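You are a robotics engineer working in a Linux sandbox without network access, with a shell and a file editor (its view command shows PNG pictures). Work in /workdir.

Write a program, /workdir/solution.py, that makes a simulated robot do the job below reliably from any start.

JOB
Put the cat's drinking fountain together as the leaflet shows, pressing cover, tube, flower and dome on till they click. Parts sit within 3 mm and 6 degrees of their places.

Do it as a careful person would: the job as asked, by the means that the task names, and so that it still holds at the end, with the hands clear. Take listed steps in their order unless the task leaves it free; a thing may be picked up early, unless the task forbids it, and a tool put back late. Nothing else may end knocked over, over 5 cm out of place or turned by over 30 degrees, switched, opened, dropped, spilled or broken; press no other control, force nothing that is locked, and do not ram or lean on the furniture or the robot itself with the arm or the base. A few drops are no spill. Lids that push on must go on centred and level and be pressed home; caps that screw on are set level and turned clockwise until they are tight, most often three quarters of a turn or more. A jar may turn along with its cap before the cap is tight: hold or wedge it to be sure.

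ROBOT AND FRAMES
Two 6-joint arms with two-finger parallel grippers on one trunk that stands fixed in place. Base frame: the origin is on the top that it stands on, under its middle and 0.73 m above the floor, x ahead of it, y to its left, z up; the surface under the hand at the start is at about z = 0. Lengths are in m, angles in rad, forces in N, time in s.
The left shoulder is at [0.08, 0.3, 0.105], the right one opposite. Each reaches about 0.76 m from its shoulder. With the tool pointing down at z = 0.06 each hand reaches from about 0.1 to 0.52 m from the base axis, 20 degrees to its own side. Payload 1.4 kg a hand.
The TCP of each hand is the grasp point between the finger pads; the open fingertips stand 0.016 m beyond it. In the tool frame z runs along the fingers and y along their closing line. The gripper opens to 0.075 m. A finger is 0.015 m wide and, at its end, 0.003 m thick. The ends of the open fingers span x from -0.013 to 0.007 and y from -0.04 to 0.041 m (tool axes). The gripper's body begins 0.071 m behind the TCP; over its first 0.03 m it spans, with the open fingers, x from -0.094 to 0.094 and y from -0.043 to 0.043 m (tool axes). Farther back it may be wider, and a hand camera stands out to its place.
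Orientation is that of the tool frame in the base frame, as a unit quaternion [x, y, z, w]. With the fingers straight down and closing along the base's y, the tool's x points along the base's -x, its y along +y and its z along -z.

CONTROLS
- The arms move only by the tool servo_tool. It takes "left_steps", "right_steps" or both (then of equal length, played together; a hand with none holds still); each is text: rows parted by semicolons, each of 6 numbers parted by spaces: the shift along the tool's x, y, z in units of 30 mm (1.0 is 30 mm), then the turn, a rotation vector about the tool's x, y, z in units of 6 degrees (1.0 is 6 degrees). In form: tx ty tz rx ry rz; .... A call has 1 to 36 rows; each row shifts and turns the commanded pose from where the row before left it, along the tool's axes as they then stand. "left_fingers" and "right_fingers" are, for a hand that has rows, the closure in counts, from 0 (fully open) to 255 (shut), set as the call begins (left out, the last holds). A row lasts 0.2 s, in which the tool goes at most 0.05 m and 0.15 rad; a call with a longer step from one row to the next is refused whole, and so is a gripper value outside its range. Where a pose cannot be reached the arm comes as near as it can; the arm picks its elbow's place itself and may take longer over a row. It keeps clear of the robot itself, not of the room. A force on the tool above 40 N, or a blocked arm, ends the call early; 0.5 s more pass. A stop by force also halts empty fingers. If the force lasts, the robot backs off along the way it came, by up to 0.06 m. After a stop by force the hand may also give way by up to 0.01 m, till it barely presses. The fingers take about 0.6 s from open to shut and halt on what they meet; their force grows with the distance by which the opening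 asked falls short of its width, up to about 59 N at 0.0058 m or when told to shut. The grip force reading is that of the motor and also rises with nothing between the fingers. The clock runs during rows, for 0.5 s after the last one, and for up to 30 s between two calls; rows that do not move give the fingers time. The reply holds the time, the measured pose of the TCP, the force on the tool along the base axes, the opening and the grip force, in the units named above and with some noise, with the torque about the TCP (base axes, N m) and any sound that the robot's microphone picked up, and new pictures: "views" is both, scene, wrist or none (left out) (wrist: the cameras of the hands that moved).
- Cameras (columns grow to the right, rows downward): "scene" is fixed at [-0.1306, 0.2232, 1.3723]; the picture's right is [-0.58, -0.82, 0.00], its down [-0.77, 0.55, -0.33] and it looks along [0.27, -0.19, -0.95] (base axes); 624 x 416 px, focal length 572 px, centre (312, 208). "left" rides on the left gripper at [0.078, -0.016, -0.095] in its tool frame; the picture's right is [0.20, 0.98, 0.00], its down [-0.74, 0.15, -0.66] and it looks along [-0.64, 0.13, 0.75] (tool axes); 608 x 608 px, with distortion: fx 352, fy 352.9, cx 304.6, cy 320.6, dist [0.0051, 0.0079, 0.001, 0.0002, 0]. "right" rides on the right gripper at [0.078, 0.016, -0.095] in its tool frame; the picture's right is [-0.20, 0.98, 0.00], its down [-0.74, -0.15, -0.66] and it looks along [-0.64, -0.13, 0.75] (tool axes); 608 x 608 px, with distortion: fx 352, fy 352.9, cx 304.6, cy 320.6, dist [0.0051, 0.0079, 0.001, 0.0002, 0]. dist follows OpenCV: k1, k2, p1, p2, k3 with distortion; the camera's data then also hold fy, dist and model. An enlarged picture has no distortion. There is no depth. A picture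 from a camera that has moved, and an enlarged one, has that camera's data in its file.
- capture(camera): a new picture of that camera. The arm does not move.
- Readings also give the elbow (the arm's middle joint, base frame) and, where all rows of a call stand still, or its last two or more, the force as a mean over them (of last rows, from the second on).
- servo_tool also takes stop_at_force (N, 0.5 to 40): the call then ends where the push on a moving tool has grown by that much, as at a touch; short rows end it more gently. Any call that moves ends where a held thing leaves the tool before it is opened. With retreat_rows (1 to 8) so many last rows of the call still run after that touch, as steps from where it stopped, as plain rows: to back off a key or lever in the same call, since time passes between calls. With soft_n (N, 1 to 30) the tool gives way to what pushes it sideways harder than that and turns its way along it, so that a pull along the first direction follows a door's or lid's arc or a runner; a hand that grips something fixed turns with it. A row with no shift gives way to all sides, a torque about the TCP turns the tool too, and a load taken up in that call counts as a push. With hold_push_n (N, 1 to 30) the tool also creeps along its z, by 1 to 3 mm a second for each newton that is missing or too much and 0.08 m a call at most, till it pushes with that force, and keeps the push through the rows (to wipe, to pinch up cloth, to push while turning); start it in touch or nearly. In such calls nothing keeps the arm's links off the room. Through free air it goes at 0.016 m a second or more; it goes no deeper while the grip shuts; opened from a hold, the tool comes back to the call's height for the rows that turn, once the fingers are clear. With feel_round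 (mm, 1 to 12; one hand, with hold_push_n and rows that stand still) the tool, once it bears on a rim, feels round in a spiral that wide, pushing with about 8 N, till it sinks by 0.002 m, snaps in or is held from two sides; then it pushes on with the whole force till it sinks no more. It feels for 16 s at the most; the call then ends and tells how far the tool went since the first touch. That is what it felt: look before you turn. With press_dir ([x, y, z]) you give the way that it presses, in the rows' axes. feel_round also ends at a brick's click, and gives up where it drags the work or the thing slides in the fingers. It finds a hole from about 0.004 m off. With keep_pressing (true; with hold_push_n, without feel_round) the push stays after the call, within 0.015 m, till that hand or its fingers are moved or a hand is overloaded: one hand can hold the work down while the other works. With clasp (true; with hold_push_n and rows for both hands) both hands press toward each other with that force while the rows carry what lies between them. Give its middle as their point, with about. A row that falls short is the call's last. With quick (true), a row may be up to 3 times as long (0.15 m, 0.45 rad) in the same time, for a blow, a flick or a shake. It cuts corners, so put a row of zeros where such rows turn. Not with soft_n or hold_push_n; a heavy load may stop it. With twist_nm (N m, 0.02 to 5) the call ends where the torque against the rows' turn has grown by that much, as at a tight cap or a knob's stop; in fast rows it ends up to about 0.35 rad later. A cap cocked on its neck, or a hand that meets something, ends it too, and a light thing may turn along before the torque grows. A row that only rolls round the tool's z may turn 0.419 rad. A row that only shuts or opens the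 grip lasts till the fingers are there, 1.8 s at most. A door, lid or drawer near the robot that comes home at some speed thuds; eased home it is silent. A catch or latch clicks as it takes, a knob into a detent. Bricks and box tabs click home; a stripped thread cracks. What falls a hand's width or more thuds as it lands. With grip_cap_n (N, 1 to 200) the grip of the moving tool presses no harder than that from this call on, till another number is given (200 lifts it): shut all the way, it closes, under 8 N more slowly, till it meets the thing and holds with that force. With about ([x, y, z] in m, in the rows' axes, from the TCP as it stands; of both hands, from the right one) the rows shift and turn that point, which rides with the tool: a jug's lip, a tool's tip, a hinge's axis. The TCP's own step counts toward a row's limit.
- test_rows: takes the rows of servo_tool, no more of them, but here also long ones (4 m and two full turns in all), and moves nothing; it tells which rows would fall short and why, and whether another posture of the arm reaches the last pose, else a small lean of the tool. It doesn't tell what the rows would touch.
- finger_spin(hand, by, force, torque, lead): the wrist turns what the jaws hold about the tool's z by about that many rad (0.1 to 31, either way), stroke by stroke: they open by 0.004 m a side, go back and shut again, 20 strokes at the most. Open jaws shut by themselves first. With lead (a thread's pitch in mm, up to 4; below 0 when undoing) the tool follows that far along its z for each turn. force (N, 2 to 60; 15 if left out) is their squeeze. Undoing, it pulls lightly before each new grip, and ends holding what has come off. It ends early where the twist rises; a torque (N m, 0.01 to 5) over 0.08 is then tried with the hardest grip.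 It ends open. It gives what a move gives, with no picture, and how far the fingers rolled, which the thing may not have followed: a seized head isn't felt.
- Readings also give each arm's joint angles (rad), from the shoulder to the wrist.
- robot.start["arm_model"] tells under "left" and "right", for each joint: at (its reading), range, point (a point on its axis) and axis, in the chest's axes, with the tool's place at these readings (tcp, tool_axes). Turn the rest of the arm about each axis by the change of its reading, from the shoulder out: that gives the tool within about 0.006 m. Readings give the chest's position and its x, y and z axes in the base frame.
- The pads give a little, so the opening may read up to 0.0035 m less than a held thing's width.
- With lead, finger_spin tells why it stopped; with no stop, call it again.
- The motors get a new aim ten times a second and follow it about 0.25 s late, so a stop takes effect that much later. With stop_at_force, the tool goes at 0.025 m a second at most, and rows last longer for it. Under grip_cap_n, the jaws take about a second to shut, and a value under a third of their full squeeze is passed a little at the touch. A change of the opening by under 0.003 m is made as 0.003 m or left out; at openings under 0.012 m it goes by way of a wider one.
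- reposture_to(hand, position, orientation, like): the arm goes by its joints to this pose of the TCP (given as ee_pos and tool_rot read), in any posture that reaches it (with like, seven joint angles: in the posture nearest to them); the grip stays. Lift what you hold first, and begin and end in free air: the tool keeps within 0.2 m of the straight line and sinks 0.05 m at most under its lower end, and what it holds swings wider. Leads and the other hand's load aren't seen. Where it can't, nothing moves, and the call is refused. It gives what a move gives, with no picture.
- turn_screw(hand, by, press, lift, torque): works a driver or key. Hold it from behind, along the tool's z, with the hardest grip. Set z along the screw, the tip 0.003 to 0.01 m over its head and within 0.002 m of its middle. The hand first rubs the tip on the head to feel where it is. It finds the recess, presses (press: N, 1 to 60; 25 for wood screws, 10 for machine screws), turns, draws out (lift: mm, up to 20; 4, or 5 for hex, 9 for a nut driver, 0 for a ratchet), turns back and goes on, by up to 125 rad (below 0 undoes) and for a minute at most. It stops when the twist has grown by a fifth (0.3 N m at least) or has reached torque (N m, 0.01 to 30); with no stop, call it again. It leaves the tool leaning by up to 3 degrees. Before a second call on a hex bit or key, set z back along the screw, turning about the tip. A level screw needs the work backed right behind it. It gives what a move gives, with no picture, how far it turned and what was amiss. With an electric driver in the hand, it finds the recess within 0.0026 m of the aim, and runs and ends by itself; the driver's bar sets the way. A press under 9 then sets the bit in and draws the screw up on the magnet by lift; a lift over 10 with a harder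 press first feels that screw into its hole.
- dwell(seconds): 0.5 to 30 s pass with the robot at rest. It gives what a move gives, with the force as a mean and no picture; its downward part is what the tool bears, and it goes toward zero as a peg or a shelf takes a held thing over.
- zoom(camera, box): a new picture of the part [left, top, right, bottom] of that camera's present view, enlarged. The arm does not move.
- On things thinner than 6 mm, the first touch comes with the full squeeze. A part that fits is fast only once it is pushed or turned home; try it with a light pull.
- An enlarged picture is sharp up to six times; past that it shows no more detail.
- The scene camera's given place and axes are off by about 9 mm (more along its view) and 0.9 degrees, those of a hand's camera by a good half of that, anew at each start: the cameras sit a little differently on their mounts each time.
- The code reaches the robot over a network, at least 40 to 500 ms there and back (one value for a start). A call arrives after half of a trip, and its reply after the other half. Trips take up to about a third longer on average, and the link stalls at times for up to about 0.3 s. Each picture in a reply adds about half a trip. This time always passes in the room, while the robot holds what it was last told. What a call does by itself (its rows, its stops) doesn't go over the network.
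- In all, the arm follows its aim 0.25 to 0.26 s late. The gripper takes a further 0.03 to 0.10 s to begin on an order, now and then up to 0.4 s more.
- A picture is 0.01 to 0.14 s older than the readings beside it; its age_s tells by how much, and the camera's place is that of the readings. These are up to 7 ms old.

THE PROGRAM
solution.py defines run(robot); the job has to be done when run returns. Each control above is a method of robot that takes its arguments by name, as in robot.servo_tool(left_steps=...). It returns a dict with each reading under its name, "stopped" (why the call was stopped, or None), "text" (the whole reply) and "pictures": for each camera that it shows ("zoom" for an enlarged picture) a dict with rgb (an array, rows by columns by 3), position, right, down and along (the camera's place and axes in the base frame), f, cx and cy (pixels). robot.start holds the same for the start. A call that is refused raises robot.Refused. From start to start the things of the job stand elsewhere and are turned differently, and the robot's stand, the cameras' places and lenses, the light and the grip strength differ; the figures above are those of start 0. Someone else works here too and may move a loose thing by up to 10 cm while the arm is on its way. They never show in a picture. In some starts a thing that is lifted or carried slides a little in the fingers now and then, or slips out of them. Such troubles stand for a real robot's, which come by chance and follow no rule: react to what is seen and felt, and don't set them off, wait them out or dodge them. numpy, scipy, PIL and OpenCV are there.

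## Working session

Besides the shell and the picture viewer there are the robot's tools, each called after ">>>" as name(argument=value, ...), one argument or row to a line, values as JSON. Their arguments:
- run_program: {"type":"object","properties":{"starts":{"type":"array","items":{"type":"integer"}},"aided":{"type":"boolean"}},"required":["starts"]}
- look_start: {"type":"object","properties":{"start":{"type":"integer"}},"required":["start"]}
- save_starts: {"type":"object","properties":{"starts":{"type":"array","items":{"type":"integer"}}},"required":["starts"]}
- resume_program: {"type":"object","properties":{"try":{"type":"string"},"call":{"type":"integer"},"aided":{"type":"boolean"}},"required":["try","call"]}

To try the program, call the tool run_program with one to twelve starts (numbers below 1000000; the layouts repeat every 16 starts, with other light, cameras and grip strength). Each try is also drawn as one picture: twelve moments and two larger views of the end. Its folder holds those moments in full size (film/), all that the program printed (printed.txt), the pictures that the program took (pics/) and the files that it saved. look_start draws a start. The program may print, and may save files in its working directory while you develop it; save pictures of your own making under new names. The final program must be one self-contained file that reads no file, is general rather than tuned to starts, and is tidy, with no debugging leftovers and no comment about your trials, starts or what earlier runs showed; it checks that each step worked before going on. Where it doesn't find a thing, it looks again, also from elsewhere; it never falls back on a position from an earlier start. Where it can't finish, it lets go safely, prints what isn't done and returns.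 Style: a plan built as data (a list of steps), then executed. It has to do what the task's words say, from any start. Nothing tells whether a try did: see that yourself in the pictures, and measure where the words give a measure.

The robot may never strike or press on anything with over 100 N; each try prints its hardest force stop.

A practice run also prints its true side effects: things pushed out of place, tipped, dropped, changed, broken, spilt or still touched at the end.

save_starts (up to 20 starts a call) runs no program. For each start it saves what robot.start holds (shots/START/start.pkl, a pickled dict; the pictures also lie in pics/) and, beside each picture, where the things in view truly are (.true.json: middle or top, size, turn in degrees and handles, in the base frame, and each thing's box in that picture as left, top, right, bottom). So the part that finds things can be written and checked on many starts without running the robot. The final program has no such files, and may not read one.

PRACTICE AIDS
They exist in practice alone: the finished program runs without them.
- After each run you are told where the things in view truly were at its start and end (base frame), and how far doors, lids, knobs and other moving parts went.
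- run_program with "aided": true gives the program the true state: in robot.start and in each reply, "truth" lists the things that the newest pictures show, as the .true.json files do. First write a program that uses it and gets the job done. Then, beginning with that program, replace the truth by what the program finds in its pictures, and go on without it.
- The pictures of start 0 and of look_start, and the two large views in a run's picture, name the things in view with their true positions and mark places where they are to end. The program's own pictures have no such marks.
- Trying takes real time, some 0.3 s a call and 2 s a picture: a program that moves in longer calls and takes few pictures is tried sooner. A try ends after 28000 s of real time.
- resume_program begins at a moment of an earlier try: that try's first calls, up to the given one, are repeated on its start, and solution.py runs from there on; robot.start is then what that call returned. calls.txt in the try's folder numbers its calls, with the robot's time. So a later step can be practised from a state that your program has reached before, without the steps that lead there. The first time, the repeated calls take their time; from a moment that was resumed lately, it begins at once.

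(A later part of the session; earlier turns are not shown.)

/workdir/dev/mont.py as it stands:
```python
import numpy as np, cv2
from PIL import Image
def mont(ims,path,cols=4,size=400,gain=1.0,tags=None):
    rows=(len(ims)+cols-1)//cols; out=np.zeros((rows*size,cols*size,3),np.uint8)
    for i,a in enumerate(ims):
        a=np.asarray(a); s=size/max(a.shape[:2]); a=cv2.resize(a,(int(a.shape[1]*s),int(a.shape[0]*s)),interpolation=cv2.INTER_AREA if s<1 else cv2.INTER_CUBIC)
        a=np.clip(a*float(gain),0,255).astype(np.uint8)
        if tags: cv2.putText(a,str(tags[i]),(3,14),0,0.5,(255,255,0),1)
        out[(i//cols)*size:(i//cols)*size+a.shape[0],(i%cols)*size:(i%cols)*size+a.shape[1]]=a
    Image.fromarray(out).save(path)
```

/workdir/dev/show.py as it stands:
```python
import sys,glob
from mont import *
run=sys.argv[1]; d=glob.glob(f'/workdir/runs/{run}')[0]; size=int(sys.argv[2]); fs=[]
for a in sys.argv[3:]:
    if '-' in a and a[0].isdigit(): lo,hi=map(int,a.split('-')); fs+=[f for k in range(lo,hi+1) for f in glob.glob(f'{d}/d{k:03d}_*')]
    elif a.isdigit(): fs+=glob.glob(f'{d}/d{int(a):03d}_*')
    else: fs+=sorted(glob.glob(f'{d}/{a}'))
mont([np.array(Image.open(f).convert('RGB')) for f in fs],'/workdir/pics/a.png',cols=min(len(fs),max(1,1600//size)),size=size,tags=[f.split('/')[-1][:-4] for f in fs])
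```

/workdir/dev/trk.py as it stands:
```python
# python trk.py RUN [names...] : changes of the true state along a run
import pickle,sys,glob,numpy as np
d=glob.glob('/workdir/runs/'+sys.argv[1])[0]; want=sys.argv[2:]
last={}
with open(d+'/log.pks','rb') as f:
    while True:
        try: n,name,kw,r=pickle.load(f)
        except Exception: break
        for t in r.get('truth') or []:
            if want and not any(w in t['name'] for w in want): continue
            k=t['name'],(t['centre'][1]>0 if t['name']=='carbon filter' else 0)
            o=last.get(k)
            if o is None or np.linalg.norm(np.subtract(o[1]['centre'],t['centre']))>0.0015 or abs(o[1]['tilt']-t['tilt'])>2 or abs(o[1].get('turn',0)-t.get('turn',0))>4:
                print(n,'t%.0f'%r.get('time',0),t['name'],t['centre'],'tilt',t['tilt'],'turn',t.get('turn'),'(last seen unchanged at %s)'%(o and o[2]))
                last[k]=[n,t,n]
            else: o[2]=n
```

View /workdir/pics/a.png

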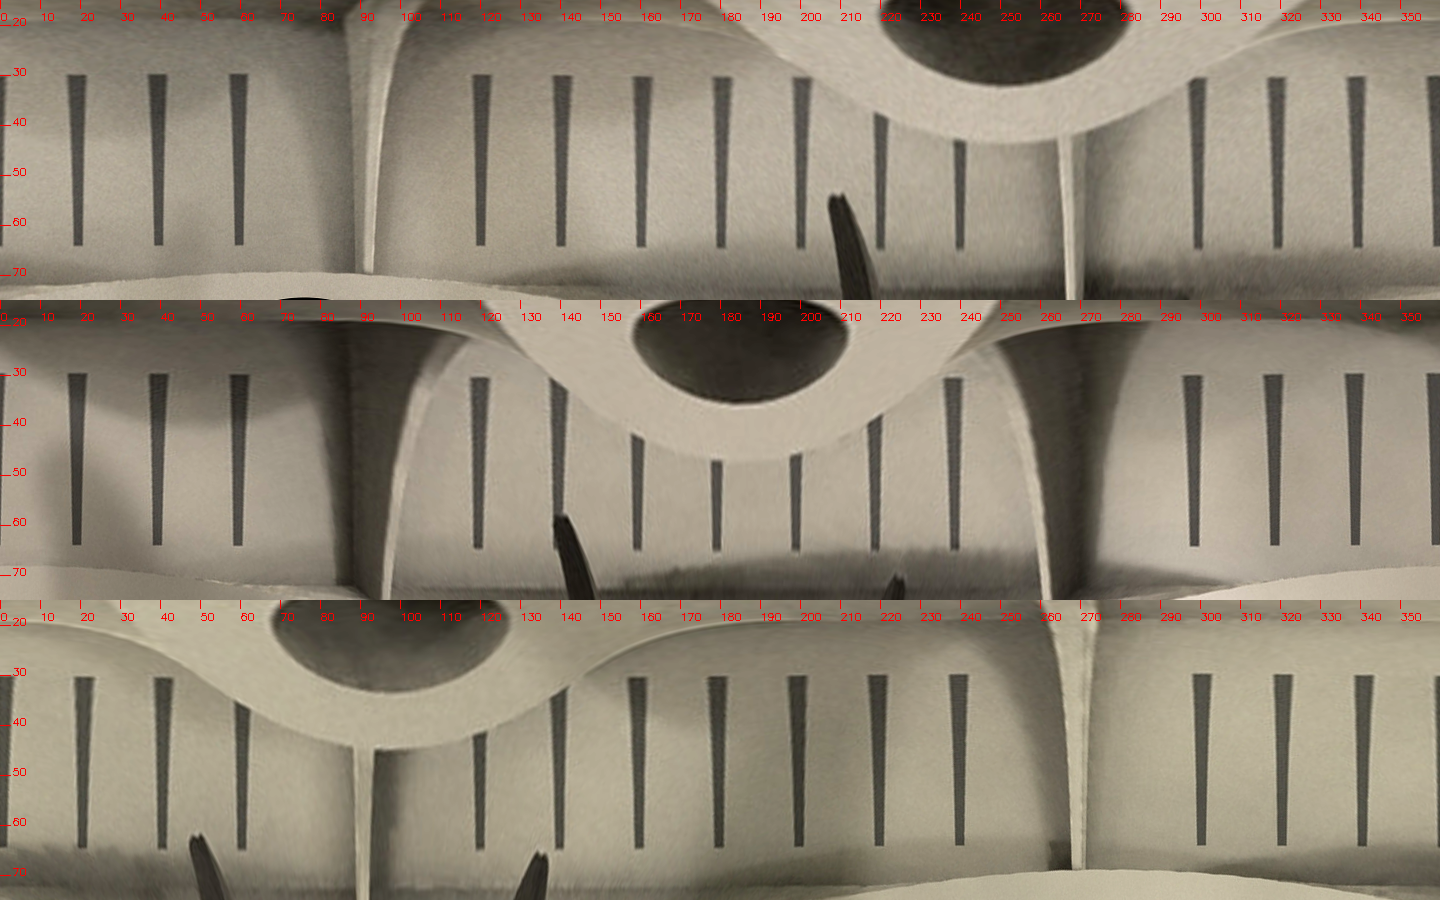

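```bash
cd /workdir; sed -n 30,94p src/10_shape.py; for s in 112 115; do awk '/STEP dish/{f=1} f' runs/039_start$s/notes.txt | sed '/does not sit/q' | grep -E "entered|set |check|grip" | cut -c1-150; python dev/trk.py 039_start$s carbon | cut -c1-80 | awk '$1>570 && $1<690' | head -24 | tail -14; done
```

```text
        self.cells = cv2.erode(cells, np.ones((5, 5), np.uint8)).astype(bool)

    def holds(self, a, b):
        column = np.clip((a - self.low[0]) / self.CELL + 0.5, 0, self.cells.shape[1] - 1)
        row = np.clip((b - self.low[1]) / self.CELL + 0.5, 0, self.cells.shape[0] - 1)
        return self.cells[row.astype(int), column.astype(int)]


class Shape:
    """A rigid thing, given in mm, with its origin under its middle and z up.

    profile: closed outline (radius, z) of the turned body; faint: the indices of its corners
    that show only in outline; slabs: upright prisms (polygon, bottom, top); marks: further
    lines; fold: how often the shape repeats in a full turn (0: it is round).
    """

    def __init__(self, profile=(), faint=(), slabs=(), marks=(), fold=0, either_end=False):
        self.fold = fold
        self.profile = np.array(profile, float).reshape(-1, 2)
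        self.rings = [p for i, p in enumerate(self.profile) if p[0] > 0 and i not in faint]
        self.body = None
        if len(self.profile):
            self.body = Raster(np.where(self.profile == 0, [-1, 0], self.profile))
        self.slabs = [(Raster(np.array(p, float)), low, top) for p, low, top in slabs]
        self.lines = [np.array(mark, float) for mark in marks]
        for polygon, low, top in slabs:
            loop = np.vstack([polygon, polygon[:1]])
            self.lines += [np.c_[loop, np.full(len(loop), z)] for z in (low, top)]
            sides = unit(np.diff(loop, axis=0))
            sharp = np.sum(sides * np.roll(sides, 1, 0), 1) < 0.5
            self.lines += [np.array([[*p, low], [*p, top]]) for p in loop[:-1][sharp]]
        corners = [around(r, z, 100)[:, :3] for r, z in self.profile] + self.lines
        self.corners = np.vstack(corners) * MM
        self.radius = np.linalg.norm(self.corners[:, :2], axis=1).max()
        self.height = self.corners[:, 2].max()
        self.flips = [np.eye(4)] + [frame(self.height * Z, turn(np.pi * X))] * either_end
        self.spacing = np.clip(self.radius / MM / 22, 0.7, 6)
        self.fixed_edges = np.vstack([along(line, self.spacing) for line in self.lines]
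                                     + [around(r, z, self.spacing) for r, z in self.rings])
        self.skin = self._skin(min(3.0, 2 * self.spacing)) * MM
        outward = unit(np.roll(self.profile, -1, 0) - self.profile)[:, ::-1] * [1, -1]
        self.shoulders = [(around(*self.profile[i], self.spacing), outward[[i - 1, i]])
                          for i in faint if np.linalg.det(outward[[i - 1, i]]) > 0]

    def _skin(self, spacing):
        """Points all over its surface."""
        points = [self.fixed_edges[:, :3]]
        if self.body:
            outline = along(np.vstack([self.profile, self.profile[:1]]), spacing)
            points += [around(r, z, spacing)[:, :3] for r, z in outline[:, :2]]
        for raster, low, top in self.slabs:
            cells = np.argwhere(raster.cells[::15, ::15])[:, ::-1] * 15 * raster.CELL + raster.low
            points += [np.c_[cells, np.full(len(cells), z)] for z in (low, top)]
        return np.vstack(points)

    def edges(self, eye):
        """Points and tangents of all edges and of the outlines as seen from eye."""
        eye = eye / MM
        edges = [self.fixed_edges]
        for ring, normals in self.shoulders:
            rays = eye - ring[:, :3]
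            facing = np.c_[np.sum(rays[:, :2] * unit(ring[:, :2]), 1), rays[:, 2]] @ normals.T
            edges.append(ring[facing.prod(1) < 0])
        for (r0, z0), (r1, z1) in zip(self.profile, np.roll(self.profile, -1, 0)):
            if z1 - z0 < 1.4 or r0 == 0:
#648 t1258 grip filter sup 0.59 n91 err[3.5 2.  1.6] tilt 1.0/0 pic 129 [ 0.4  0.8 -0.1  0.9  0.6 -0.4]
#651 t1266 grip filter sup 0.55 n90 err[ 0.6 -0.9  0.2] tilt 0.9/1 pic 130 [-1.2 -0.6  1.3 -0.9 -0.6 -0.2]
#671 t1308 entered [-0.4  0.7  3.6  0.5  0.8 -0. ] [-1.5, 1.3, 0.2]
#675 t1313 set [ 1.  -1.1  0.7  0.  -0.1 -0.1] [1.4, -2.1, 3.7]
#678 t1317 check [ 3.4  0.6  1.   1.9 -0.5 -0.2]
#681 t1323 check [ 1.3  0.5  2.3  0.1 -1.4  0.8]
#684 t1327 check [ 1.1  0.7  2.2 -0.2 -0.8  0.9]
647 t1258 carbon filter [0.226, 0.334, 0.04] tilt 0 turn None (last seen unchang
650 t1266 carbon filter [0.373, 0.026, 0.104] tilt 1 turn None (last seen unchan
652 t1270 carbon filter [0.369, 0.025, 0.099] tilt 1 turn None (last seen unchan
658 t1282 carbon filter [0.37, 0.021, 0.096] tilt 1 turn None (last seen unchang
659 t1284 carbon filter [0.367, 0.024, 0.1] tilt 2 turn None (last seen unchange
660 t1287 carbon filter [0.368, 0.02, 0.103] tilt 2 turn None (last seen unchang
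661 t1290 carbon filter [0.368, 0.022, 0.101] tilt 2 turn None (last seen unchan
664 t1294 carbon filter [0.37, 0.02, 0.104] tilt 2 turn None (last seen unchange
665 t1296 carbon filter [0.366, 0.023, 0.096] tilt 1 turn None (last seen unchan
666 t1299 carbon filter [0.37, 0.022, 0.098] tilt 2 turn None (last seen unchang
667 t1302 carbon filter [0.368, 0.023, 0.096] tilt 1 turn None (last seen unchan
668 t1304 carbon filter [0.368, 0.023, 0.1] tilt 2 turn None (last seen unchange
671 t1308 carbon filter [0.368, 0.023, 0.076] tilt 2 turn None (last seen unchan
674 t1312 carbon filter [0.37, 0.022, 0.074] tilt 1 turn None (last seen unchang
#595 t1074 grip filter sup 0.57 n92 err[ 0.5 -0.3  1.4] tilt 0.7/0 pic 138 [ 3.5 -0.2  0.   0.7  1.5  0.3]
#598 t1081 grip filter sup 0.57 n94 err[ 1.4 -1.9  0.5] tilt 1.4/1 pic 139 [ 0.1 -0.3  1.  -0.5 -0.9 -0.7]
#608 t1096 entered [-0.5  0.3  5.4 -0.   0.5 -0.3] [-1.5, 1.2, -0.5]
#612 t1100 set [ 0.5 -0.4  0.8 -0.2 -0.1 -0.1] [3.4, -3.2, 6.3]
#615 t1103 check [ 2.2 -0.8  1.9  1.  -0.9 -0.3]
#618 t1110 check [ 1.4 -0.7  2.6  0.6 -0.3 -1.2]
#621 t1113 check [ 1.4 -0.7  2.5  0.5 -0.1 -1.6]
599 t1084 carbon filter [0.381, 0.02, 0.101] tilt 1 turn None (last seen unchang
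605 t1092 carbon filter [0.38, 0.021, 0.096] tilt 2 turn None (last seen unchang
608 t1096 carbon filter [0.38, 0.022, 0.078] tilt 1 turn None (last seen unchang
611 t1098 carbon filter [0.382, 0.022, 0.073] tilt 0 turn None (last seen unchan
643 t1159 carbon filter [0.381, 0.022, 0.092] tilt 0 turn None (last seen unchan
646 t1161 carbon filter [0.382, 0.021, 0.105] tilt 0 turn None (last seen unchan
648 t1164 carbon filter [0.383, 0.02, 0.1] tilt 0 turn None (last seen unchanged
654 t1174 carbon filter [0.381, 0.022, 0.095] tilt 2 turn None (last seen unchan
655 t1176 carbon filter [0.379, 0.02, 0.096] tilt 2 turn None (last seen unchang
656 t1179 carbon filter [0.382, 0.02, 0.098] tilt 2 turn None (last seen unchang
658 t1184 carbon filter [0.38, 0.021, 0.096] tilt 2 turn None (last seen unchang
659 t1187 carbon filter [0.38, 0.021, 0.099] tilt 2 turn None (last seen unchang
663 t1193 carbon filter [0.38, 0.021, 0.078] tilt 1 turn None (last seen unchang
666 t1196 carbon filter [0.382, 0.021, 0.073] tilt 1 turn None (last seen unchan
```

```bash
cd /workdir/dev; grep -E "^#(61[3-9]|62[01]) " ../runs/039_start115/notes.txt | cut -c1-150; grep -hE "check" ../runs/039_*/notes.txt | wc -l; for s in 112 115 119 121 124 125 126; do awk '/STEP dish/{f=1} /STEP second/{f=0} f' ../runs/039_start$s/notes.txt | grep -E "check" | cut -d' ' -f3- | tr '\n' ' '; echo; done; python show.py 039_start115 520 146-148
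```

```text
#615 t1103 compare l pic 146 0.56/100 0.77/192 [ 2.  -2.2 -0.9] [ 2.2 -0.8  1.9  1.  -0.9 -0.3]
#615 t1103 check [ 2.2 -0.8  1.9  1.  -0.9 -0.3]
#618 t1110 compare l pic 147 0.65/73 0.76/185 [ 1.2 -1.8 -1.8] [-1.3 -4.6 -1.8  0.3  0.4 -2.2]
#618 t1110 check [ 1.4 -0.7  2.6  0.6 -0.3 -1.2]
#621 t1113 compare l pic 148 0.66/72 0.75/183 [ 1.3 -1.9 -1.8] [-1.3 -4.7 -1.8  0.3  0.4 -2.3]
#621 t1113 check [ 1.4 -0.7  2.5  0.5 -0.1 -1.6]
77
check [ 3.4  0.6  1.   1.9 -0.5 -0.2] check [ 1.3  0.5  2.3  0.1 -1.4  0.8] check [ 1.1  0.7  2.2 -0.2 -0.8  0.9] check [ 3.4 -0.   0.9  2.1 -1.2 -0.2] check [ 0.  -0.3  2.9 -0.6 -0.2 -0. ] check [ 0.7 -0.3  1.8 -0.7 -0.4  0.6] check [-0.1  0.6  1.9  1.   0.9 -0.6] 
check [ 2.2 -0.8  1.9  1.  -0.9 -0.3] check [ 1.4 -0.7  2.6  0.6 -0.3 -1.2] check [ 1.4 -0.7  2.5  0.5 -0.1 -1.6] check [-0.2 -0.8  2.8  1.3 -1.8 -0.8] check [ 1.  -1.2  0.5  1.7 -0.4  0.2] check [ 0.8  1.4  0.4  0.7 -0.5 -0.3] 
check [-2.2  2.   3.8  0.6 -0.9  0.3] check [-0.7  0.4  1.2  0.4 -1.   0.3] check [-1.9  2.   2.7  2.8 -0.2  0.6] check [-0.4  1.9  1.2  0.6  0.   0.7] 
check [0.7 1.5 0.3 1.7 0.5 0.7] check [ 2.8  0.7  0.6  1.1 -1.3  0.9] check [ 0.2  0.6  2.3  0.7 -0.7  0.5] 
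check [-2.1  1.5  2.5  1.9  0.8 -0.9] check [-1.   1.4  1.   0.3  0.7 -1.9] check [ 2.4 -0.8 -0.7 -0.5 -0.2 -0.4] check [ 1.  -0.8  1.  -0.5 -0.1  0. ] 
check [-2.2 -0.6  4.1 -2.4 -0.1  0.4] check [-0.5 -1.1  1.9 -1.2 -0.1 -0.2] check [-1.7  1.3  3.7  0.1 -1.3 -0.4] check [-0.5  1.6  1.7 -0.3  0.3 -0.8] 
check [-1.1  1.3  3.4 -0.6 -1.4  0.7] check [-1.3  0.5  1.8  0.4 -0.   0. ] check [ 1.2 -1.1  0.1 -0.3  0.6 -0.5] 
```

View /workdir/pics/a.png

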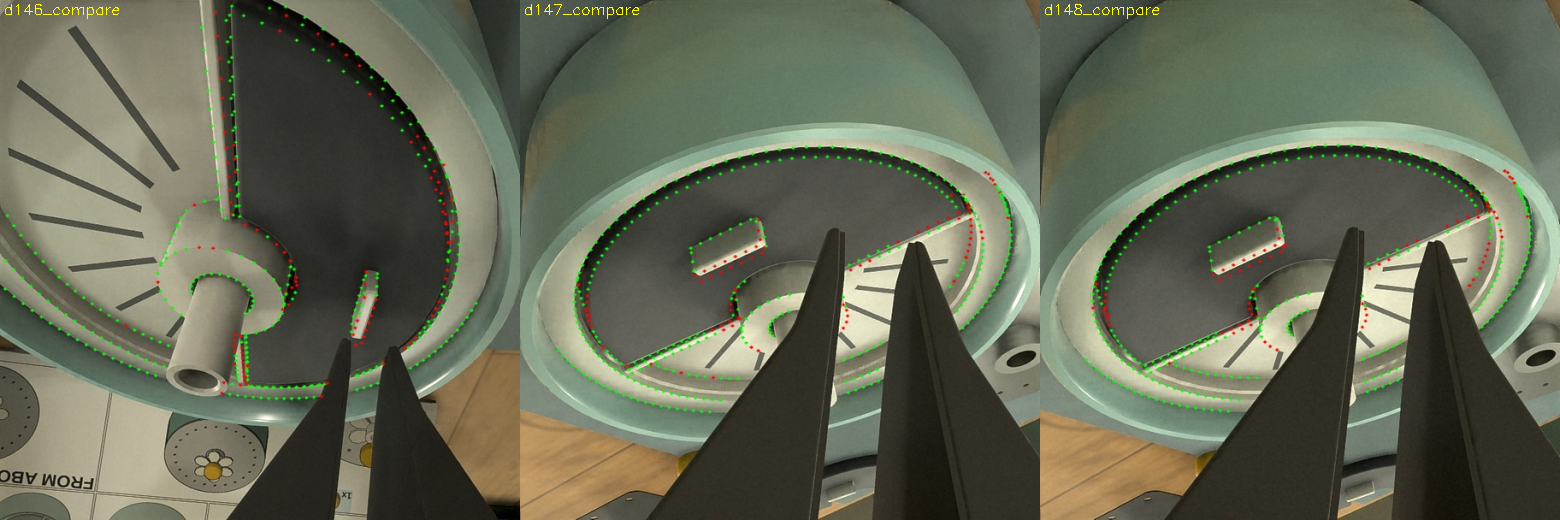

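```bash
cd /workdir && wc -l src/*.py && cat src/70_build.py
```

```text
    89 src/00_head.py
   183 src/10_shape.py
    48 src/15_parts.py
   142 src/20_view.py
   115 src/25_fit.py
   488 src/30_arm.py
   184 src/40_find.py
   177 src/45_room.py
   149 src/50_space.py
   204 src/55_scout.py
   228 src/60_handle.py
   462 src/70_build.py
  2469 total


# ---------------------------------------------------------------- putting parts in place

@dataclass(frozen=True)
class Step:
    """One step of the leaflet. Heights are in mm."""
    part: str
    seat: str               # the thing that the part is lined up with
    height: float           # of the part above its seat, when it is home
    hover: float            # the height above home at which it is lined up
    mouth: float            # the height above home at which it first meets a close fit
    hold: Hold              # how the part is held to put it in place
    spares: tuple = ()      # how it is picked up if it does not stand upright
    click: bool = False     # whether it has to be pressed home
    drop: float = 0         # how far above home it is let go
    guide: str = ""         # what it is lined up with instead, if it hides the seat altogether
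    wide: bool = False      # whether it hides both from the camera of the hand that holds it
    elevation: float = 45   # from which the other hand's camera watches (degrees)
    trial: tuple = ()       # the steps of a dry fit that shows which end of the part is its top
    stays: bool = True      # whether the part is meant to stay there


class Builder(Handler):
    """Lines parts up over their seats, and sets or presses them down."""

    def homes(self, step):
        """The poses in which a step's part is in its place."""
        seat = self.room[step.seat]
        place = carry(seat.pose, Z * step.height * MM)
        if step.part.endswith("filter"):
            sides = [frame(place, seat.pose[:3, :3] @ turn(spin * Z)) @ frame((FILTER_OFFSET + 0.8) * MM * X)
                     for spin in (0, np.pi)]
            taken = [thing.pose for thing in self.room.standing() if thing.kind == "filter" and thing.fitted]
            return [side for side in sides if all(side[:3, 0] @ other[:3, 0] < 0 for other in taken)]
        spins = (80, 90, 100, 260, 270, 280) if step.part == "dish" else range(0, 360, 10)
        return [frame(place, turn(spin * DEG * Z)) for spin in spins]

    def placing(self, arm, step, grip, space):
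        """The best home pose for a part so held (None if out of reach), and the hand's room there."""
        homes = self.homes(step)
        tools = np.array([shifted(home, Z * step.drop * MM) @ inverse(grip) for home in homes])
        postures, eases = within_reach(arm, tools, Z * (step.hover - step.drop + 4) * MM)
        merits = eases - 0.3 * np.abs(postures[:, 5])
        options = [(-np.inf, None, -np.inf, 0)]
        for k in [k for k in np.argsort(-merits)[:8] if eases[k]]:
            clear = space.for_hand(tools[k], step.hold.opening(6)).min()
            options.append((merits[k] + min(clear / (3 * MM), 1), homes[k], clear, eases[k]))
        return max(options, key=lambda option: option[0])[1:]

    def judge(self, step):
        """A test of whether a part in some grip of some arm can be put in place."""
        part, verdicts = self.room[step.part], {}
        spaces = {arm: Space(self.room, arm, [part], alone=True) for arm in self.arms}

        def suits(arm, grip, planned=True):
            grip = part.right_way_up(grip)
            key = arm, tuple((grip if part.shape.fold in (1, 2) else grip[:, 2:]).round(3).flat)
            if key not in verdicts and angle(grip[:3, 2], -Z) < 35 * DEG:
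                verdicts[key] = self.placing(arm, step, grip, spaces[arm])[1:]
            clear, at_ease = verdicts.get(key, (-1, 0))
            return clear > 0.5 * MM and at_ease > 0.35 if planned else clear > -2 * MM
        return suits

    def final_grasp(self, step, pose, suits):
        """The best grasp, if there is one, in which a part at that pose can go straight to its place."""
        grasps = self.grasps(self.room[step.part], pose, step.hold)
        return next((grasp for grasp in grasps if suits(grasp.arm, grasp.grip)), None)

    def first_grasp(self, step, suits):
        """The best grasp of a part where it lies, even if the grip has to be changed afterwards."""
        part = self.room[step.part]
        final = self.final_grasp(step, part.pose, suits)
        if final and final.merit > 1:
            return final
        options = [(final.merit + 0.7, final)] if final else []
        for hold in step.hold, *step.spares:
            handicap = 0.6 if step.spares and hold is step.hold else 0
            options += [(grasp.merit - handicap, grasp) for grasp in self.grasps(part, part.pose, hold)[:1]]
        if not options:
            raise Mishap(f"the {step.part} cannot be reached")
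        return max(options, key=lambda option: option[0])[1]

    def pick_up(self, step, suits):
        """Picks a part up with the best grasp that the arms have a way to."""
        for _ in range(25):
            with suppress(NoWay):
                return self.take(self.room[step.part], self.first_grasp(step, suits))
        raise Mishap(f"there is no way to the {step.part}")

    def change_grip(self, arm, step, suits):
        """Stands the load down where it can be taken better, or passes it to the other hand."""
        def upright_in(_, grip):
            return angle(grip[:3, 2], -Z) < 35 * DEG

        if angle(arm.grip[:3, 2], -Z) < 55 * DEG:
            for pose, posture in islice(self.free_spots(arm), 60):
                final = self.final_grasp(step, pose, suits)
                if final and final.merit > 1.3:
                    with suppress(NoWay):
                        return self.stand_down(arm, pose, posture)
        wishes = [(step.hold, suits), (step.hold, upright_in)]
        wishes += [(hold, lambda *_: True) for hold in (*step.spares, step.hold)]
        if not any(self.hand_over(arm, *wish) for wish in wishes):
            raise Mishap(f"there is no way to get a better grip on the {step.part}")

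    def fetch(self, step):
        """Gets a step's part into a hand, in a grip that lets it be put in place; gives the arm."""
        part, suits = self.room[step.part], self.judge(step)
        for _ in range(8):
            arm = self.holder()
            if arm is None:
                self.seek(part)
                self.pick_up(step, suits)
            elif arm.held is not part:
                self.put_away(arm)
            elif arm.hold == step.hold and suits(arm, arm.grip, planned=False):
                return arm
            else:
                self.change_grip(arm, step, suits)
        raise Mishap(f"the {step.part} cannot be taken in a grip that suits")

    def glance(self, arm, step, guide, thing, pose):
        """Where a picture shows a thing near a pose, counted from where it shows the guide."""
        seat = self.room[step.seat]
        points = np.vstack([surround(thing.shape, pose, 5 * MM), surround(guide.shape, guide.pose, 5 * MM)])
        if seat is self.room.basin:
            points = points[np.linalg.norm(points - pose[:3, 3], axis=1) < 0.045]
        view, others = arm.look(points), self.room.solids(guide, thing)
        view.blockers = [body for body in view.blockers if body[0] is not thing.shape]
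        doubt = doubt_of(2.5 * MM, 0.5 * DEG, spin_doubt(guide.shape) / 8, guide.pose[:3, :3],
                         Z * guide.shape.height)
        base = locate([view], guide.shape, guide.pose, doubt, others + [(thing.shape, pose)])
        doubt = doubt_of((1 if arm.held is thing else 2.5) * MM, 1.5 * DEG, spin_doubt(thing.shape) / 4,
                         pose[:3, :3])
        fit = locate([view], thing.shape, pose, doubt, others + [(guide.shape, base.pose)])
        mouth = carry(seat.pose, Z * (step.height + step.mouth) * MM)
        seen = carry(base.pose @ inverse(guide.pose), mouth)
        counted = frame(mouth, turn(between(base.pose, guide.pose)[5] * Z)) @ shifted(fit.pose, -seen)
        SHOT("compare", view, [(thing.shape, fit.pose), (guide.shape, base.pose)], others, round(fit.support, 2), fit.count, round(base.support, 2), base.count, mouth - seen, between(pose, counted))
        if min(fit.support, base.support) < 0.4 or min(fit.count, base.count) < 25:
            return None
        effect = np.c_[np.eye(3), np.cross(np.eye(3), mouth - guide.pose[:3, 3]).T]
        line = (pose[:3, 3] - view.eye) * 0.008
        doubt = fit.doubt + doubt_of(0.15 * MM, 0.4 * DEG, 0.4 * DEG)
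        doubt[:3, :3] += effect @ base.doubt @ effect.T + np.outer(line, line)
        return Fit(counted, fit.support, fit.count, doubt)

    def glances(self, step, guide, thing):
        """Fits of a standing thing to the guide: first from where the cameras are, then
        from new sides."""
        eyes, targets = [], [(thing.shape, thing.pose)]
        arms = sorted(self.arms, key=lambda arm: np.linalg.norm(arm.tool[:3, 3] - thing.middle))
        for arm, move in (arms[0], False), (arms[1], False), (arms[0], True), (arms[0], True):
            if move:
                self.vantage(arm, targets, 50, eyes, 0.17 + thing.shape.radius)
            camera = arm.camera(arm.tool)
            if camera.share_seen(*targets[0], []) > 0.3 and np.linalg.norm(camera.eye - thing.middle) < 0.32:
                eyes.append(camera.eye)
                yield from filter(None, [self.glance(arm, step, guide, thing, thing.pose)])

    def refer(self, step):
        """Measures how a seat stands to the step's guide, before the part comes to hide it."""
        seat = self.room[step.seat]
        fits = list(islice(self.glances(step, self.room[step.guide], seat), 2))
        pose, _ = fuse(seat.pose, doubt_of([1.5 * MM, 1.5 * MM, 3 * MM], 0.7 * DEG), fits)
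        NOTE("refer", len(fits), between(seat.pose, pose))
        seat.pose = shifted(seat.pose, (pose - seat.pose)[:3, 3] * [1, 1, 0])

    def install(self, arm, step):
        """Takes the held part to its place, sets or presses it down and lets go."""
        if step.trial and not arm.held.top_known:
            raise Mishap(f"it is no longer known which end of the {step.part} is its top")
        home = self.placing(arm, step, arm.grip, Space(self.room, arm, alone=True))[0]
        if home is None:
            raise NoWay(f"the {step.part} cannot be brought to its place")
        fitting = Fitting(self, arm, step, home)
        fitting.arrive()
        try:
            fitting.enter()
            fitting.put_down()
        except Mishap:
            if not (step.click and arm.clicked and arm.held):
                fitting.withdraw()
                raise
        arm.held.fitted = step.stays
        self.release(arm, fitting.home)

    def check(self, step):
        """Makes sure that a part that has been let go sits in its place."""
        part, fits = self.room[step.part], []
        pose = part.pose
        for fit in self.glances(step, self.room[step.seat], part):
            fits.append(fit)
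            pose, _ = fuse(part.pose, doubt_of(5 * MM, 5 * DEG, 5 * DEG), fits)
            miss = between(part.pose, pose)
            NOTE("check", miss)
            if np.linalg.norm(miss[:3]) < 2.4 * MM and np.linalg.norm(miss[3:5]) < 3.5 * DEG:
                part.pose = nudged(part.pose, miss * np.eye(6)[5])
                return
        part.pose, part.fitted = pose, False
        raise Mishap(f"the {step.part} does not sit in its place")

    def in_place(self, step):
        """Whether a step's part is known to be about where the step puts it."""
        part = self.room[step.part]
        middle = carry(self.homes(step)[0], Z * part.shape.height / 2)
        return part.pose is not None and np.linalg.norm(part.middle - middle) < 7 * MM

    def gauge(self, step):
        """How far above home (mm) a part lies on a slim seat, as seen from low down on all sides."""
        part, seat = self.room[step.part], self.room[step.seat]
        targets, others = [(thing.shape, thing.pose) for thing in (part, seat)], self.room.solids(part, seat)
        eyes, heights = [], []
        for arm in self.arms * 4:
            with suppress(NoWay):
                self.vantage(arm, targets, 20, eyes)
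                view = arm.look(np.vstack([surround(*target, 5 * MM) for target in targets]))
                eyes.append(view.eye)
                top = locate([view], part.shape, part.pose, doubt_of(2 * MM, 1.5 * DEG, 2 * DEG), others)
                under = frame(top.pose[:3, 3] - Z * step.height * MM)
                doubt = doubt_of([0.2 * MM, 0.2 * MM, 2 * MM], 0.3 * DEG, pivot=Z * seat.shape.height)
                foot = locate([view], seat.shape, under, doubt, [*others, (part.shape, top.pose)])
                SHOT("gauge", view, [(part.shape, top.pose), (seat.shape, foot.pose)], others, top.support, top.count, foot.support, foot.count, float((under - foot.pose)[2, 3] / MM), "elev", float(np.arcsin(unit(view.eye - foot.pose[:3, 3])[2]) / DEG), between(part.pose, top.pose))
                if min(top.support, foot.support) > 0.45 and foot.count > 60:
                    heights.append((under - foot.pose)[2, 3] / MM)
            if len(heights) == 4:
                break
        if len(heights) < 2 or abs(np.median(heights)) > 2.5:
            self.seek(part)
            raise Mishap(f"the {step.part} does not lie on the {step.seat}")
        return np.median(heights)

    def find_top(self, stand, probe):
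        """Finds out which end of a part has the catch for another, as its ends look alike. The
        part is stood up and the other laid on it loosely; a catch holds that a little higher."""
        part = self.room[stand.part]
        if not self.in_place(stand):
            self.install(self.fetch(stand), stand)
        if not self.in_place(probe):
            self.seek(part)
            if not self.in_place(stand):
                raise Mishap(f"the {stand.part} does not stand on the {stand.seat}")
            part.pose = frame([*part.middle[:2], BOARD_TOP])
            self.install(self.fetch(probe), probe)
        caught = self.gauge(probe) > CATCH_HEIGHT
        self.pick_up(probe, self.judge(probe))
        self.put_away(self.holder())
        part.pose, part.top_known = part.pose @ part.shape.flips[0 if caught else 1], True

    def attempt(self, step, number):
        """One try at a step. After a mishap the fountain may have moved, or the grip be a bad one."""
        part, holder = self.room[step.part], self.holder()
        if holder and number % 3 == 0:
            self.put_away(holder)
        if number:
            with suppress(Mishap):
                self.follow_fountain(self.room[step.guide or step.seat])
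        if not part.fitted:
            if step.trial and not part.top_known:
                self.find_top(*step.trial)
            if step.guide and not self.holder():
                self.refer(step)
            self.install(self.fetch(step), step)
        if not step.click:
            self.check(step)

    def build(self, step):
        """Does one step, trying again after a mishap; tells whether it was done."""
        for arm in self.arms:
            arm.failures = []
        for number in range(ATTEMPTS):
            try:
                self.attempt(step, number)
                return True
            except Mishap as mishap:
                print(f"{step.part}: {mishap}")
        return False

    def finish(self):
        """Stands down whatever is still held, and takes both hands clear."""
        for _ in range(3):
            with suppress(Mishap):
                if self.holder():
                    self.put_away(self.holder())
        for arm in self.arms * 2:
            with suppress(Mishap):
                self.park(arm)


class Fitting:
    """Brings a held part exactly over its home, and down into it. Heights count from home, in mm."""

    def __init__(self, builder, arm, step, home):
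        self.builder, self.arm, self.step, self.home = builder, arm, step, home
        self.part, self.guide = arm.held, builder.room[step.guide or step.seat]
        self.grip = arm.grip        # takes up the arm's own error as well, as the seat shows it
        self.doubt = doubt_of(3 * MM, 0.7 * DEG, 1 * DEG)
        arm.clicked = False

    @property
    def pose(self):
        return self.arm.tool @ self.grip

    @property
    def height(self):
        return (self.pose - self.home)[2, 3] / MM

    def tool_at(self, height):
        return shifted(self.home, Z * height * MM) @ inverse(self.grip)

    def arrive(self):
        """Takes the part above its place, and the other hand's camera to where it sees both."""
        arm, step = self.arm, self.step
        over = arm.true.solve(self.tool_at(step.hover + 3))[0][0]
        self.builder.travel(arm, over, [self.tool_at(step.drop)])
        arm.measure_grip()
        self.grip = arm.grip
        arm.settle(self.tool_at(step.hover), 2 * MM)
        eyes, seen = [] if step.wide else [arm.camera(arm.tool).eye], []
        for _ in range(1 + step.wide):
            self.watch(eyes)
            eyes.append(arm.other.camera(arm.other.tool).eye)
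            seen.append(self.measure())
        if not any(seen):
            raise Mishap(f"the {step.part} and its seat cannot be seen")

    def watch(self, eyes):
        """Takes the other hand to where it sees part and guide, and is not in the way down."""
        arm, targets = self.arm, [(self.part.shape, self.pose), (self.guide.shape, self.guide.pose)]
        down = arm.true.solve(self.tool_at(self.step.drop - 10), arm.posture)[0][0]
        for _ in range(4):
            self.builder.vantage(arm.other, targets, self.step.elevation, eyes, 0.22)
            if arm.obstacle([*(arm.posture + 1.5 * SHAKE[:2, None]), arm.posture, down]) is None:
                return
            arm.other.failures.append(arm.other.posture)

    def measure(self):
        """Looks how the part stands to its seat; tells whether that could be seen."""
        arm, step = self.arm, self.step
        fits = [self.builder.glance(viewer, step, self.guide, self.part, arm.tool @ arm.grip)
                for viewer in ([arm.other] if step.wide else [arm.other, arm])]
        if not all(fits):
            self.mind_slide()
        fits = list(filter(None, fits))
        pose, doubt = fuse(self.pose, self.doubt, fits)
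        NOTE("measure", between(self.pose, pose), "to home", between(self.home, pose))
        self.grip, self.doubt = inverse(arm.tool) @ pose, doubt + doubt_of(0.5 * MM, 0.2 * DEG, 0.2 * DEG)
        if self.part.shape.fold != 1:
            self.home = frame(self.home[:3, 3], levelled(pose)[:3, :3])
        return bool(fits)

    def mind_slide(self):
        """Looks whether the part has slid in the fingers, and allows for that."""
        arm, before = self.arm, self.arm.grip
        arm.measure_grip()
        slide = between(before, arm.grip)
        if np.linalg.norm(slide[:3]) > 2.5 * MM or angle(before[:3, 2], arm.grip[:3, 2]) > 3.5 * DEG:
            self.grip = self.grip @ inverse(before) @ arm.grip
            self.doubt = self.doubt + doubt_of(2 * MM, 1 * DEG, 1 * DEG)
        else:
            arm.grip = before

    def hover(self, height, mouth):
        """Holds the part at a height from which the shoulder alone would swing it to the mouth."""
        arm = self.arm

        def goal():
            posture = arm.true.solve(self.tool_at(mouth), arm.posture)[0][0]
            return arm.true.pose(posture - arm.tip_down((height - mouth) * MM))

        for tries in range(7):
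            arm.settle(goal(), 0.75 * MM, self.grip)
            self.measure()
            miss = arm.miss(goal(), self.grip)
            NOTE("miss", miss)
            if max(np.hypot(*miss[:2]) / MM, np.linalg.norm(miss[3:]) / (1.6 * DEG)) < 0.75 + 0.1 * tries:
                return
        raise Mishap(f"the {self.step.part} cannot be lined up")

    def enter(self):
        """Lowers the part into the mouth of its seat. Only the shoulder moves for that, as the
        other joints would slip sideways; if the part lands on the rim it is lined up anew."""
        arm, step = self.arm, self.step
        for _ in range(6):
            self.hover(step.hover, step.mouth)
            swing_down = arm.tip_down(max(self.height - step.mouth + 3, 1) * MM)
            arm.urge(arm.command + swing_down + 0.022 * np.sign(swing_down))
            NOTE("entered", between(self.home, self.pose), arm.force.tolist())
            if not step.hold.squeeze:
                self.mind_slide()
            self.measure()
            level = angle(self.pose[:3, 2], self.home[:3, 2]) < 4.5 * DEG
            if arm.clicked or level and self.height < max(step.mouth - 2.2, 2):
                return
        raise Mishap(f"the {step.part} does not go onto its seat")

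    def put_down(self):
        """Takes the part the rest of the way down, and presses ever harder if it has to click."""
        arm, step, point = self.arm, self.step, self.home[:3, 3]
        if self.height > step.drop + 3:
            arm.glide(self.tool_at(step.drop))
        if step.click:
            with suppress(NoWay):
                self.builder.park(arm.other)
            arm.set_fingers(0, FIRM)
            for force in PUSHES:
                if not arm.clicked:
                    arm.bear(self.tool_at(0), point, force)
                    NOTE("push", force, arm.clicked, between(self.home, self.pose), arm.force.tolist())
            if not arm.clicked:
                raise Mishap(f"the {step.part} does not click")
        if not step.drop:
            arm.bear(self.tool_at(0), point, 4)
        NOTE("set", between(self.home, self.pose), arm.force.tolist())

    def withdraw(self):
        """Lifts the hand straight off the fountain."""
        self.arm.rise(max(self.step.hover + 3 - self.height, 0) * MM)


def SHOT(*a):
    pass


ATTEMPTS = 7
FIRM = 50                           # N of squeeze on a part that is pressed home
PUSHES = range(8, 44, 5)            # N
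CATCH_HEIGHT = -0.1                 # mm above home; on its catch the flower lies higher, else lower

FILTER_TAB = Hold(4, 13, 15, 25, (90, 270), 8)
TUBE = Hold(16, 40, 14), (Hold(16, 16, 90), Hold(16, 16, 270), Hold(16, 13, 166))
FLOWER = Hold(24, 18.5, 18), (Hold(24, 3.5, 180),)
DRY_FIT = (Step("tube", "peg", 0, 20, 14, *TUBE, stays=False),
           Step("flower", "tube", 50, 14, 8, *FLOWER, stays=False))

PLAN = [
    Step("pump", "basin", 8.5, 12, 6, Hold(42, 15, 9)),
    Step("impeller", "pump", 11.4, 23, 14.6, Hold(17.5, 20.5, 12, 15, tuple(range(0, 360, 60))),
         (Hold(10.3, 5.5, 180, 15),), drop=6),
    Step("cover", "pump", 26, 14, 3, Hold(33, 8, 12), (Hold(10, 20, 0),), click=True),
    Step("foam ring", "cover", -20.4, 48, 20.4, Hold(58, 10, 11, 0), drop=15),
    Step("tube", "cover", 14, 15, 10, *TUBE, click=True, trial=DRY_FIT),
    Step("dish", "tube", 1.5, 62, 56.5, Hold(38, 18, 18), wide=True, elevation=20),
    Step("first filter", "dish", 3.5, 27, 10.5, FILTER_TAB),
    Step("second filter", "dish", 3.5, 27, 10.5, FILTER_TAB),
    Step("plate", "tube", 20.8, 43, 30.2, Hold(34, 17.5, 18), guide="basin", wide=True, elevation=35),
    Step("flower", "tube", 50, 14, 8, *FLOWER, click=True, guide="plate"),
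    Step("dome", "flower", 18, 14, 8, Hold(32, 7, 18), click=True),
]


def run(robot):
    builder, todo = Builder(robot), list(PLAN)
    try:
        builder.survey()
        while todo and builder.build(todo[0]):
            todo.pop(0)
    except Mishap as mishap:
        print(mishap)
    builder.finish()
    print("Not done: " + ", ".join(step.part for step in todo) if todo else "The fountain is put together.")
```

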